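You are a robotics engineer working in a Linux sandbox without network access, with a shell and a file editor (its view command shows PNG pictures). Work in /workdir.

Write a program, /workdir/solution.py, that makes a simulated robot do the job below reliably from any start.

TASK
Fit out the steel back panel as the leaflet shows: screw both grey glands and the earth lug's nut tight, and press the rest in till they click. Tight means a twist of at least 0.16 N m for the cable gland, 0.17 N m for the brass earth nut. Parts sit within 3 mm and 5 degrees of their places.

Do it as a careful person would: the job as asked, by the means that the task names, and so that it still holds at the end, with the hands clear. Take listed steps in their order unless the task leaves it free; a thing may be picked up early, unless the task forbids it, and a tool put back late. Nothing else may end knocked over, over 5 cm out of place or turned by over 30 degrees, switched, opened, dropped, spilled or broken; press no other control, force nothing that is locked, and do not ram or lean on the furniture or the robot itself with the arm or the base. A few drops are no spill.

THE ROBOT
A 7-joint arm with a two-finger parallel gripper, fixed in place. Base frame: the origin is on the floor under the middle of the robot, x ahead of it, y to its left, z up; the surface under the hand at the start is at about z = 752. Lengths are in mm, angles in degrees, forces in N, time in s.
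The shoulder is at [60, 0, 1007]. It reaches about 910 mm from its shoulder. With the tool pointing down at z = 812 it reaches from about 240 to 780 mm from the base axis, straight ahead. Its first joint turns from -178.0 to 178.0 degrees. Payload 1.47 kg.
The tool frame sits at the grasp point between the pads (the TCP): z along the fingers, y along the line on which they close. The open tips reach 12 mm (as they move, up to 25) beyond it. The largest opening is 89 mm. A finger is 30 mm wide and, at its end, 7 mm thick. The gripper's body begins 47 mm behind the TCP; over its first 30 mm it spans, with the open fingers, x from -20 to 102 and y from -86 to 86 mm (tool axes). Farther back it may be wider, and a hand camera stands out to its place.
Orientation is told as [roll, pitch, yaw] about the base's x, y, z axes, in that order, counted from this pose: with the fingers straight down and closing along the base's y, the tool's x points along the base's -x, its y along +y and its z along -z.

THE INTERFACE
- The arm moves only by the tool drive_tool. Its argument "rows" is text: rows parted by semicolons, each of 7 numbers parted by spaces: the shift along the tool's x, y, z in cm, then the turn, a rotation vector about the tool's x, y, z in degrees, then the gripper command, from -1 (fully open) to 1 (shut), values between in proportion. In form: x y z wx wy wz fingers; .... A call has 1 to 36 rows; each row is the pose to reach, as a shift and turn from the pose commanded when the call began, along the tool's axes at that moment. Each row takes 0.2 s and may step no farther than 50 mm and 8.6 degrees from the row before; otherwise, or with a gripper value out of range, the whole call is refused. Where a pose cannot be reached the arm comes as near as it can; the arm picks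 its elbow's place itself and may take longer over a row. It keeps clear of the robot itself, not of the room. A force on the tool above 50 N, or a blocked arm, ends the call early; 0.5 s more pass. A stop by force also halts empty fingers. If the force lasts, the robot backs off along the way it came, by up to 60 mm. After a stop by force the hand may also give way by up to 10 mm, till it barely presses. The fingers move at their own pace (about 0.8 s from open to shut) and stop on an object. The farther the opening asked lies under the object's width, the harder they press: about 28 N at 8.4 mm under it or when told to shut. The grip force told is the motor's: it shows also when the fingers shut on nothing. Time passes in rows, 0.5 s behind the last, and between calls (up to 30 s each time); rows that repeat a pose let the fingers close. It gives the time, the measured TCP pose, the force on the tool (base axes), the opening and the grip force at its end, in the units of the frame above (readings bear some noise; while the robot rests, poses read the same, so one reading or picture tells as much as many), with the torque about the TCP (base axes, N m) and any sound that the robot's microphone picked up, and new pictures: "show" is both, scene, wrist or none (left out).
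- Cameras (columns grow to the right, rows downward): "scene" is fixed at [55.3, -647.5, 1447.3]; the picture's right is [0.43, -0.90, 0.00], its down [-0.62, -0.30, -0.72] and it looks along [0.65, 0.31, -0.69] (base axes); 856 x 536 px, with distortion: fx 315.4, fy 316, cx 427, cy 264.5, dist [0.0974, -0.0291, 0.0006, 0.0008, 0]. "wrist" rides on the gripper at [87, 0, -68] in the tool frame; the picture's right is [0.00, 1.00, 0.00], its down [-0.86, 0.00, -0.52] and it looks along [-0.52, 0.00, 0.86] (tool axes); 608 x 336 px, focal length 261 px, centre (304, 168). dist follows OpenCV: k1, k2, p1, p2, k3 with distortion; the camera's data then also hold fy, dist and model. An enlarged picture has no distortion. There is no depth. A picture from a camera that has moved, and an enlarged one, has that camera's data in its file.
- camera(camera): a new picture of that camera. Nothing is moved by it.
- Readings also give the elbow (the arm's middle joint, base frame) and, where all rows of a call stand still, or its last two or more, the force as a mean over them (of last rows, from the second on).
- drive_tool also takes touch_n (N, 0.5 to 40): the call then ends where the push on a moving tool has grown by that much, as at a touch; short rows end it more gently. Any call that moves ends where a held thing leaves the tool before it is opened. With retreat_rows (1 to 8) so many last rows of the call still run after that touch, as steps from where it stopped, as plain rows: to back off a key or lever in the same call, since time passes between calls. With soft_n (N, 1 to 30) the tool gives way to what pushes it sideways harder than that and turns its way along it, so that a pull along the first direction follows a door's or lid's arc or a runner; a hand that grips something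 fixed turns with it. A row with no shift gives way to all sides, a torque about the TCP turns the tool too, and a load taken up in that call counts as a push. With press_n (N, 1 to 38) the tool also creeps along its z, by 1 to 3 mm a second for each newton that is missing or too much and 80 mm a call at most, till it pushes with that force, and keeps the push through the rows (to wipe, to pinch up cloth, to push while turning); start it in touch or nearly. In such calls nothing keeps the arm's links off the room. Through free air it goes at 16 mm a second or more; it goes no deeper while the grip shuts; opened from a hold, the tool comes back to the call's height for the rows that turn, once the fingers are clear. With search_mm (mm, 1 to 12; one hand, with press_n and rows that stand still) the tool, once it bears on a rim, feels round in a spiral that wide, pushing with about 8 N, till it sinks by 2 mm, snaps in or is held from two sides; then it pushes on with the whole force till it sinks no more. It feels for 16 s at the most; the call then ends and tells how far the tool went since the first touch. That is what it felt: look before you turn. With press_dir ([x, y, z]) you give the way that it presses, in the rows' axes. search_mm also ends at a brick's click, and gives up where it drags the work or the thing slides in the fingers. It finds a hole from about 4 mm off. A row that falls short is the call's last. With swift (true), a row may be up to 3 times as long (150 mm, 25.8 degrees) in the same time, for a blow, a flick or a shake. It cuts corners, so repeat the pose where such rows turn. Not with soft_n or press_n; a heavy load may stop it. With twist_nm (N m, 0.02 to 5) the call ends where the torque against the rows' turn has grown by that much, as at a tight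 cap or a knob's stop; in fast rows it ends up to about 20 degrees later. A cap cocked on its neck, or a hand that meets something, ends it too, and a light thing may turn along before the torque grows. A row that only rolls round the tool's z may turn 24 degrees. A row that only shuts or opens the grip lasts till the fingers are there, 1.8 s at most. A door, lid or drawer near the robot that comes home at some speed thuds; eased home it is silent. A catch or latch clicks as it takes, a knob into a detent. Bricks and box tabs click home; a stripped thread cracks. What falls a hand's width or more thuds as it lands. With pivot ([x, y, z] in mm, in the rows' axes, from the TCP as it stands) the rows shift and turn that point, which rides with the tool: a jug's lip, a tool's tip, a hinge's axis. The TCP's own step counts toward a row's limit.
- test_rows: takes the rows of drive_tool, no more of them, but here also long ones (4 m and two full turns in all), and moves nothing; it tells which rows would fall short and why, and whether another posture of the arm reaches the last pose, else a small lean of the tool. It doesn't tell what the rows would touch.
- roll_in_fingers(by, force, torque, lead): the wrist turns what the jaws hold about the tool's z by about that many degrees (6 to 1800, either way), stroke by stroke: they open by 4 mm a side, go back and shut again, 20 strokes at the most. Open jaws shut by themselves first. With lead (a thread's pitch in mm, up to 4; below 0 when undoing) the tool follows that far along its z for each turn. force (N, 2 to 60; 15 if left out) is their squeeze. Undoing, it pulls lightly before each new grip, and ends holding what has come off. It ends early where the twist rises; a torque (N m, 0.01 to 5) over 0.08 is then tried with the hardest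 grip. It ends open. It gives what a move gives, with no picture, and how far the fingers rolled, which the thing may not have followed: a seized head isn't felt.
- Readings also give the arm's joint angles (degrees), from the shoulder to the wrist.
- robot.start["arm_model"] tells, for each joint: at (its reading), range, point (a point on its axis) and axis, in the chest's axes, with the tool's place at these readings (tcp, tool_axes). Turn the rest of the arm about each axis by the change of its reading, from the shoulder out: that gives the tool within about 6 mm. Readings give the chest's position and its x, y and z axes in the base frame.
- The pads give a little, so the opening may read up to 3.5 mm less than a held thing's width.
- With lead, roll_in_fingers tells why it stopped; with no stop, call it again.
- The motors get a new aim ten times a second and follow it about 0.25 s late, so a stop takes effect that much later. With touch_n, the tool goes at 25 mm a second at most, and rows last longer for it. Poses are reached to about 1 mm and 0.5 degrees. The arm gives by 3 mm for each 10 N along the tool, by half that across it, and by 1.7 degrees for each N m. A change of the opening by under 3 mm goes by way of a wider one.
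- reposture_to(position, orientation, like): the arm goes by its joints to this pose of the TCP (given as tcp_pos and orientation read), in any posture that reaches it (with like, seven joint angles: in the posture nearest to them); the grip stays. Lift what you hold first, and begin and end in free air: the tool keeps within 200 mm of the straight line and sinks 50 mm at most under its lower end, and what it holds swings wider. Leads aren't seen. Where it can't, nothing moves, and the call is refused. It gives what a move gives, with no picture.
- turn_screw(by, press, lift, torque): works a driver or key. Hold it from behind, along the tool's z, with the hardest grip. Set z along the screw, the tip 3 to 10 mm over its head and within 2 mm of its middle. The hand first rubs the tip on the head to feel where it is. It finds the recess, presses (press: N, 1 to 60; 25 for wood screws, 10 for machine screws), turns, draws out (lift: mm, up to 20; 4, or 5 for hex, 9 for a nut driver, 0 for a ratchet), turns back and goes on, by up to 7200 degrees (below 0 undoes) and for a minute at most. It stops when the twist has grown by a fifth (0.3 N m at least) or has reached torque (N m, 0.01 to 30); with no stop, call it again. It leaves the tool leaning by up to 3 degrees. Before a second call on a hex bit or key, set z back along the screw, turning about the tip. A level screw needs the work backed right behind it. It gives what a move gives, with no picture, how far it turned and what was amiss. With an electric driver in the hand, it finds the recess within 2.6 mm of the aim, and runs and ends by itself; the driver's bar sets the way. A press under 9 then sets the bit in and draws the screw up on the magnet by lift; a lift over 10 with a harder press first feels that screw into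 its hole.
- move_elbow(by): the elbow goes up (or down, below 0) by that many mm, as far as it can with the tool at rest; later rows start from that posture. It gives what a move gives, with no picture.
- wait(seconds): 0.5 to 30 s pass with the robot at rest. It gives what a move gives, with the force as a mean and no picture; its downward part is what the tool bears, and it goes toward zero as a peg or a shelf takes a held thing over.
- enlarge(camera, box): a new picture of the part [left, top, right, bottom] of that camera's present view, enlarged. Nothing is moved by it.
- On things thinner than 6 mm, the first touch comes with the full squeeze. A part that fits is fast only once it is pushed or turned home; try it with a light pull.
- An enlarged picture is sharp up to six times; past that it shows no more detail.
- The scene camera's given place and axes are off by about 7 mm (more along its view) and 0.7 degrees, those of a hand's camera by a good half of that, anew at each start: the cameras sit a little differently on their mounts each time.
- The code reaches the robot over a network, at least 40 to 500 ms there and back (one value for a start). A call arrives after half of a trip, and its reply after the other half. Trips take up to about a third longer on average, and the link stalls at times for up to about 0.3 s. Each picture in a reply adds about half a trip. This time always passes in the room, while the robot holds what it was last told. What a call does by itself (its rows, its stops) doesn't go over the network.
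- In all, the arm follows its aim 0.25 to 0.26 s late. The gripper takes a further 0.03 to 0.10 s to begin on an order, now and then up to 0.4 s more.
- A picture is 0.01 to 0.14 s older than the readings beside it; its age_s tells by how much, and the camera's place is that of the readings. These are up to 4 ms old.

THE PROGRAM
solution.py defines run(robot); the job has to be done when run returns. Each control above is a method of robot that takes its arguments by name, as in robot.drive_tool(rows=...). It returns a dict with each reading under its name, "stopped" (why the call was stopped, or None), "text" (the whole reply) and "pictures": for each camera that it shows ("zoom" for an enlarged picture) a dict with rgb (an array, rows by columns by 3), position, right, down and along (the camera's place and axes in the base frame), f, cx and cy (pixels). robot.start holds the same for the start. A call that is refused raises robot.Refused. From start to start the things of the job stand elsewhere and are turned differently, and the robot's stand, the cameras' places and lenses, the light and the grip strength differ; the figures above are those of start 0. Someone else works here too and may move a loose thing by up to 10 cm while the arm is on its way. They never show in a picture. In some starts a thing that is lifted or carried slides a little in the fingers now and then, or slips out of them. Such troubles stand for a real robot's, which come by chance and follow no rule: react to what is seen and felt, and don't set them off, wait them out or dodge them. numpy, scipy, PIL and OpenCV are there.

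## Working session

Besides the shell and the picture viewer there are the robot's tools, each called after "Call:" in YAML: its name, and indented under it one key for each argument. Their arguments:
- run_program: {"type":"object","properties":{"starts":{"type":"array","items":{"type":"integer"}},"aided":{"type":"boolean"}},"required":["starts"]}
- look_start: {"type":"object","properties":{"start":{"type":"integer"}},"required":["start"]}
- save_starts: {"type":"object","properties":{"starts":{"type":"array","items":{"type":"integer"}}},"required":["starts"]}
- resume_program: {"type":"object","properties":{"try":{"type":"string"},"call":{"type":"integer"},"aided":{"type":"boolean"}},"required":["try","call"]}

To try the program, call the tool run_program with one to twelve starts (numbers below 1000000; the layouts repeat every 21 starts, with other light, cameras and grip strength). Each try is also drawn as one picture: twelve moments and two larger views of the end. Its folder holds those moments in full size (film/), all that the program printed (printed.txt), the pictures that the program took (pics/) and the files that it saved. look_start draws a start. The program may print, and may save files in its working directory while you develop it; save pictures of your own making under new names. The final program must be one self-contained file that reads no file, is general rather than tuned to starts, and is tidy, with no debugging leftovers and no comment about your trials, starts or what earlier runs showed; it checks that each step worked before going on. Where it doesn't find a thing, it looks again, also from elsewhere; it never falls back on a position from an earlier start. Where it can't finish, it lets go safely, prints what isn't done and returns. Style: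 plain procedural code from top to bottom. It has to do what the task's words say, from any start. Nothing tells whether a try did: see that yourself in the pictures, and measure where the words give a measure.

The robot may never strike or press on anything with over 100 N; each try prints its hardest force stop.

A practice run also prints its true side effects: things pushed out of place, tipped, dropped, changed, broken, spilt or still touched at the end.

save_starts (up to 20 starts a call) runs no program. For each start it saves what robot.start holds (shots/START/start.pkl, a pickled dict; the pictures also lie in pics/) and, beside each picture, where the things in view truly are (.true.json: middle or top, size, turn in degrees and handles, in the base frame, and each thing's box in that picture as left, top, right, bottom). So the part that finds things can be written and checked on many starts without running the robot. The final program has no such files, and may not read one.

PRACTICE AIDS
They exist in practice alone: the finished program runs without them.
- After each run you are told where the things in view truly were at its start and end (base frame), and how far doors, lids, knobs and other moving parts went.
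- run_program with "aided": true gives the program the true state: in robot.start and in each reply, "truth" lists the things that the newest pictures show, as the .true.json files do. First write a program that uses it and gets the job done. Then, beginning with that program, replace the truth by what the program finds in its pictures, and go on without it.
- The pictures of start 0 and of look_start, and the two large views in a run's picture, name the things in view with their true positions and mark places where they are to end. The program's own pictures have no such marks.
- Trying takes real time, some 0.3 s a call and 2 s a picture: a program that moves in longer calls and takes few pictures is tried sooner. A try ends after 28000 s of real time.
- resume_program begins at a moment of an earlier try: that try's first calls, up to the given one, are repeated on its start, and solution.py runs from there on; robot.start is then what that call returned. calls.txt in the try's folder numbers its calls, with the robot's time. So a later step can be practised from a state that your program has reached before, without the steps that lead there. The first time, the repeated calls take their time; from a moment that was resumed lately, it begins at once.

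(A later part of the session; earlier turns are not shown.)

```bash
cd /workdir; sed -n 1368,1470p solution.py; sed -n 1552,1654p solution.py; sed -n 1724,1838p solution.py
```

```text
def still_there(part):
    """Whether the camera sees a part where it was."""
    kind = KINDS[part.kind]
    view = picture_of(kind, part.p, part.R)
    p, _, (score,) = refine(kind, part.p, part.R, [view], (3, 2, 1.5, 1, 0.7), (3, 3, 0.2, 1, 1, 3))
    return score > 0.4 * part.score and np.linalg.norm(p - part.p) < 2.2


def holding():
    """Whether the shut fingers are as far apart as the held part is wide."""
    if S.held is not None and not S.held.width - 6 < S.reply["opening"] < S.held.across + 2:
        S.held, S.stale = None, True
    return S.held is not None


def measure_hold():
    """Looks how the part sits between the fingers, and takes it over where it has slid."""
    held, kind = S.held, KINDS[S.held.kind]
    p, R = S.p + S.R @ held.p, S.R @ held.R
    view, fits = picture_of(kind, p, R), []
    for along, down, pitch in SLIDES:
        turned = turn(S.R[:, 1], pitch) @ R
        start = p + (R - turned) @ kind.middle + S.R @ [along, 0, down]
        *pose, (score,) = refine(kind, start, turned, [view], (2.5, 2, 1.5, 1, 0.7, 0.7), (1.5, 0.3, 1.5, 1, 4, 1),
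                                 frame=S.R, resting=False)
        fits.append((score + 0.04 * (along == down == pitch == 0), *pose))
    score, seen_p, seen_R = max(fits, key=lambda fit: fit[0])
    slid = S.R.T @ (seen_p - p + (seen_R - R) @ kind.middle)
    pitch = Rotation.from_matrix(S.R.T @ seen_R @ R.T @ S.R).as_rotvec(degrees=True)[1]
    if score > FAINT_FIT and (np.linalg.norm(slid) > 2 or abs(pitch) > 5):
        turned = turn(Y, pitch * (abs(pitch) > 3)) @ held.R
        held.p, held.R = held.p + slid * [1, 0, 1] + (held.R - turned) @ kind.middle, turned


# ---------------------------------------------------------------- handling one part

def go_near(p, R, way, least):
    """Travels to the nearest pose in free air on a way out from a tool pose, with its load if it has one."""
    loaded = holding()
    for distance in least + np.array([0, 10, 20, 35, 55, 80]):
        arrived = headroom((p + distance * way)[None], R[None])[0] > 0 and travel(p + distance * way, R)
        if arrived or loaded != holding():
            return arrived and loaded == holding()
    return False


def creep_to(p, R, step, touch):
    """Moves in short rows; False where the hand or its load touches something on the way."""
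    return follow(line(S.aim, (S.aim[0] + p - S.p, R @ S.R.T @ S.aim[1]), step), touch_n=touch)


def lower_to_touch():
    creep_to(S.p - to_bench(S.p)[2] * Z, S.R, 1, 3)


def let_go(opening):
    """Opens the fingers and draws the hand back along them."""
    S.held = None
    set_fingers(opening)
    p, R = S.aim
    near = (p - 12 * R[:, 2], R)
    follow(line(S.aim, near, 4) + line(near, (p - STAND_OFF * R[:, 2], R), 17) + [(p - STAND_OFF * R[:, 2], R)])


def pick(part, grasp):
    """Takes a part and lifts it; False where it isn't in the hand afterwards."""
    p, R = grasp.pose
    part.fresh = False
    set_fingers(grasp.opening)
    if not go_near(p, R, -R[:, 2], STAND_OFF) or not (still_there(part) or part.steady):
        return False
    if creep_to(p - 28 * R[:, 2], R, 5, 4) and creep_to(p - 4 * R[:, 2], R, 2, 4) and creep_to(p, R, 1, 3):
        settle_at(p, R)
    if np.linalg.norm(S.p - p) < 3.2:
        grasp.p = grasp.p + R.T @ (p - S.p) * [1, 0, 1]
        set_fingers(0)
        if grasp.width - 5 < S.reply["opening"] < grasp.across + 2:
            S.held = grasp
            forget(part)
            update_world()
            near = (S.aim[0] + 9 * Z, S.aim[1])
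            follow(line(S.aim, near, 3) + line(near, (near[0] + 15 * Z, near[1]), 8))
            return holding()
    let_go(grasp.opening)
    return False


def put_down(part, job):
    """Puts the held part on a free place, as upright as the grasp allows, or else where the hand is."""
    pose = rest_pose(S.held, S.p, job, 1) or rest_pose(S.held, S.p, job, 4)
    if pose and go_near(*tool_at(*pose, S.held.p, S.held.R), Z, 20):
        measure_hold()
        p, R = tool_at(*pose, S.held.p, S.held.R)
        if creep_to(p + (S.held.fall + 6) * Z, R, 3, 4):
            creep_to(p - 1.5 * Z, R, 0.5, 2.5)
    elif holding():
        lower_to_touch()
    if holding():
        part.p, part.R = S.p + S.R @ S.held.p, S.R @ S.held.R
        S.parts.append(part)
        let_go(S.held.across + 6)


def start_thread(job, p, R):
    """Lowers a gland or the nut till it rests on the first thread; tells whether it is in."""
    thread = job.turns * job.lead / 360
    creep_to(p, R, 0.5, 2.5)
    if S.p[2] - p[2] > thread + (job.rise - thread) / 4 and holding():
        press(9, search_mm=3)
    return holding() and S.p[2] - p[2] < thread + (job.rise - thread) / 2


def roll(job, by, torque):
    """Turns a gland or the nut; tells how far the fingers went and why they stopped."""
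    take(S.robot.roll_in_fingers(by=by, force=15, lead=np.sign(by) * job.lead, torque=torque))
    S.held, S.opening = None, S.reply["opening"]
    return abs(S.reply["fingers rolled"]), S.reply["stopped"] or ""


def over_thread(job, left):
    """The tool's pose for turning a gland or the nut that has so many degrees left to go."""
    hold = KINDS[job.kind].holds[0]
    return job.p + (hold.low + 2 + tip_reach(hold.width) + max(left, 0) * job.lead / 360) * Z, plumb(job.axes)


def pull_up(job):
    """Twists a gland or the nut slowly with the hardest grip; tells whether it is felt to be tight."""
    p, R = over_thread(job, 0)[0], plumb(S.R) @ turn(Z, -60 * (S.reply["joint angles"][6] > 100))
    for torque in (job.torque, TIGHT, TIGHT):
        set_fingers(max(S.opening, job.opening))
        follow(line(S.aim, (p, R)))
        settle_at(p, R)
        S.opening = 0
        follow([S.aim] * 5 + [(S.aim[0], S.aim[1] @ spin) for spin in turn(Z, np.arange(2, 61, 2))], twist_nm=torque)
        if "torque" in (S.reply["stopped"] or ""):
            return True
    return False


def tighten(job, left):
    """Screws a gland or the nut down by the degrees left and pulls it up.

    False where it falls out, jams early or doesn't get tight; then it is undone again.
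    """
    for _ in range(5):
        p = over_thread(job, left)[0]
        if np.linalg.norm(S.p - p) > 1.8 or angle(S.R[:, 2], -Z) > 2:
            set_fingers(max(S.opening, job.opening))
            settle_at(p, plumb(S.R))
        rolled, why = roll(job, 1800, 0.6 * job.torque)
        left -= rolled
        if "nothing" in why:
            return False
        if "twist" in why and left > 0.3 * job.turns:
            break
        if ("twist" in why or left < -200) and pull_up(job):
            return True
    for _ in range(2):
        if "off its thread" in roll(job, -min((job.turns - left) / 2 + 180, 1000), 0.5)[1]:
            break
    return False


def looks_seated(job, R):
    """Whether the camera sees a part in a job's place, at its full depth."""
    kind = KINDS[job.kind]
    view = picture_of(kind, job.p, R)
    fits = [refine(kind, job.p + up * Z, R @ turn(Z, spin), [view], (2.5, 2, 1.5, 1, 0.7), (0.5, 0.5, 3, 2, 2, 10))
            for up in (0, 4) for spin in ((0, 20, 40) if job.kind == "gland" else (0,))]
    p, _, (score,) = max(fits, key=lambda fit: fit[2][0])
    return score > FAINT_FIT and abs(p[2] - job.p[2]) < 2.8


def seat(part, job):
    """Carries the held part to its place and fits it. It stays in the hand where it doesn't go in."""
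    held = S.held
    pose = seat_pose(job, held, 2)
    if pose is None or not go_near(*tool_at(*pose, held.p, held.R), Z, job.rise + 14):
        return
    measure_hold()
    p, R = tool_at(*pose, held.p, held.R)
    if angle(R[:, 2], -Z) > 15 or np.isinf(crowding(p[None] + 2 * Z, R[None], held.width, held.width + 7)[0]):
        return
    S.heard, inside = [], False
    job.axes, job.opening = R, (held.across if job.lead else held.width) + 7
    if creep_to(p + (job.rise + 3) * Z, R, 3, 4):
        settle_at(p + (job.rise + 1.5) * Z, R)
        inside = start_thread(job, p, R) if job.lead else slip_on(job, p, R) if job.kind == "lug" else click_in(job, p)
    if not inside:
        shift((job.rise + 14) * Z, 5)
        return
    home = not job.lead or tighten(job, job.turns)
    let_go(job.opening)
    if not job.lead and job.kind != "lug":
        if not clicked():
            poke(job)
        home = clicked()
    part.p, part.R = pose
    S.parts.append(part)
    part.seated = home and (looks_seated(job, pose[1]) or inspect(part) and np.linalg.norm(part.p - job.p) < 2.5)
    if part.seated and job.kind == "grille":  # other parts may come to lie on it
        draw_part(S.ground, part)


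# ---------------------------------------------------------------- the lug's direction

def survey(colour, offset):
    """Looks over the whole bench for loose parts; what is new since the first look may be of the colour given."""
    set_fingers(FULL_OPENING)
    views = overview(np.add(STATIONS, offset))
    if len(views) < len(STATIONS):  # under half of the stations were reached
        return
    S.balance = white_balance(views)
    maps = [colours(view) for view in views]
    S.furnished = S.furnished or place_furniture(views, maps)
    spots = spot_parts(views, maps)
    S.parts = [part for part in S.parts if part.seated]
    if not any(part.kind == "lug" for part in S.parts):
        u0, u1, v0, v1, h = LUG_REST
        spots.append(loose_part("brass", on_bench((u0 + u1) / 2, (v0 + v1) / 2, h + 4), 1.0, 40, S.first is None))
    if S.first is None:
        S.first = (views, [deepcopy(spot) for spot in spots if spot.solid])
    else:
        spots += spot_changes(S.first[0], views, S.first[1] + S.parts + [spot for spot in spots if spot.solid], colour)
    for spot in spots:
        blanks = sum(np.linalg.norm(spot.p - middle_of(old)) < 12 for old in S.blanks if old.colour == spot.colour)
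        if blanks:
            spot.score, spot.solid, spot.sure = min(spot.score, 0.3) * (blanks < 2 or spot.score > 0.8), False, False
    if any(offset):
        spots += [loose_part(colour, on_bench(*uv, height_at(S.ground, uv) + 8), 0.21, 40, False) for uv in NOOKS]
    S.parts += spots
    S.stale = False
    update_world()
    for spot in spots:
        if spot.solid and over(PANEL, to_bench(spot.p)) and any(spot is part for part in S.parts):
            inspect(spot)


def find(name):
    """A loose part of a kind whose pose has just been measured; None where the bench needs a new look."""
    while not S.stale:
        likely = [one for one in S.parts if may_be(one, name) and not one.seated and (one.kind or one.score > 0.2)]
        if not likely:
            break
        part = max(likely, key=lambda one: (one.fresh, bool(one.kind), name == "grille" and one.width > 48, one.score))
        if (part.fresh or inspect(part)) and part.kind == name:
            return part
    return None


def neighbours(part):
    """The loose parts that may be in the way of the hand at a part, the nearest first."""
    def room(other):
        return np.linalg.norm(middle_of(other) - middle_of(part)) - (other.width + part.width) / 2

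    loose = [other for other in S.parts if other is not part and other.solid and not other.seated]
    return sorted((other for other in loose if room(other) < 50), key=room)


def choose_grasp(part, job):
    """A grasp of a part, if need be after a close look at its neighbours; None where there is none."""
    update_world(part)
    grasp = plan_grasp(part, job)
    unknown = [other for other in neighbours(part) if not other.kind]
    if unknown and grasp is None:
        for other in unknown:
            inspect(other)
        update_world(part)
        grasp = plan_grasp(part, job)
    for skew in SKEWS:
        grasp = grasp or plan_grasp(part, None, skew)
    return grasp


def do(job):
    """Finds a part for a job, rights it or clears the way to it where need be, and fits it."""
    offsets, stuck, missed = list(SURVEY_OFFSETS), 0, 0
    for attempt in range(20):
        S.stale |= attempt in (7, 14)  # something may have been misjudged
        while S.stale and offsets:
            survey(colours_from_afar(job.kind)[0], offsets.pop(0))
        if S.stale or stuck > 7:
            break
        part = find(job.kind)
        if part is None:
            S.stale = True
            continue
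        grasp, wanted = choose_grasp(part, job), part
        for other in neighbours(wanted):
            if grasp is None and (other.fresh or inspect(other)):
                part, grasp = other, choose_grasp(other, None)
        if grasp is None or missed > 1:
            stuck += 1
            part, grasp = wanted, plan_pinch(wanted) if stuck % 3 else None
        if grasp is None:
            missed = 0
            drag_nearer(wanted)
        elif pick(part, grasp):
            missed = 0
            if grasp.direct:
                seat(part, job)
            if part.seated:
                return True
            if holding():
                put_down(part, job if part is wanted else None)
        else:
            missed += 1
    return False


def do_all(jobs):
    """Does the jobs in their order, till one can't be done."""
    lug = next(job for job in jobs if job.kind == "lug")
    for job in jobs:
        job.done = do(job)
        if not job.done:
            return
        if job.kind in ("lug", "nut"):
            lug.done = align_lug(lug, None if job is lug else job)
```

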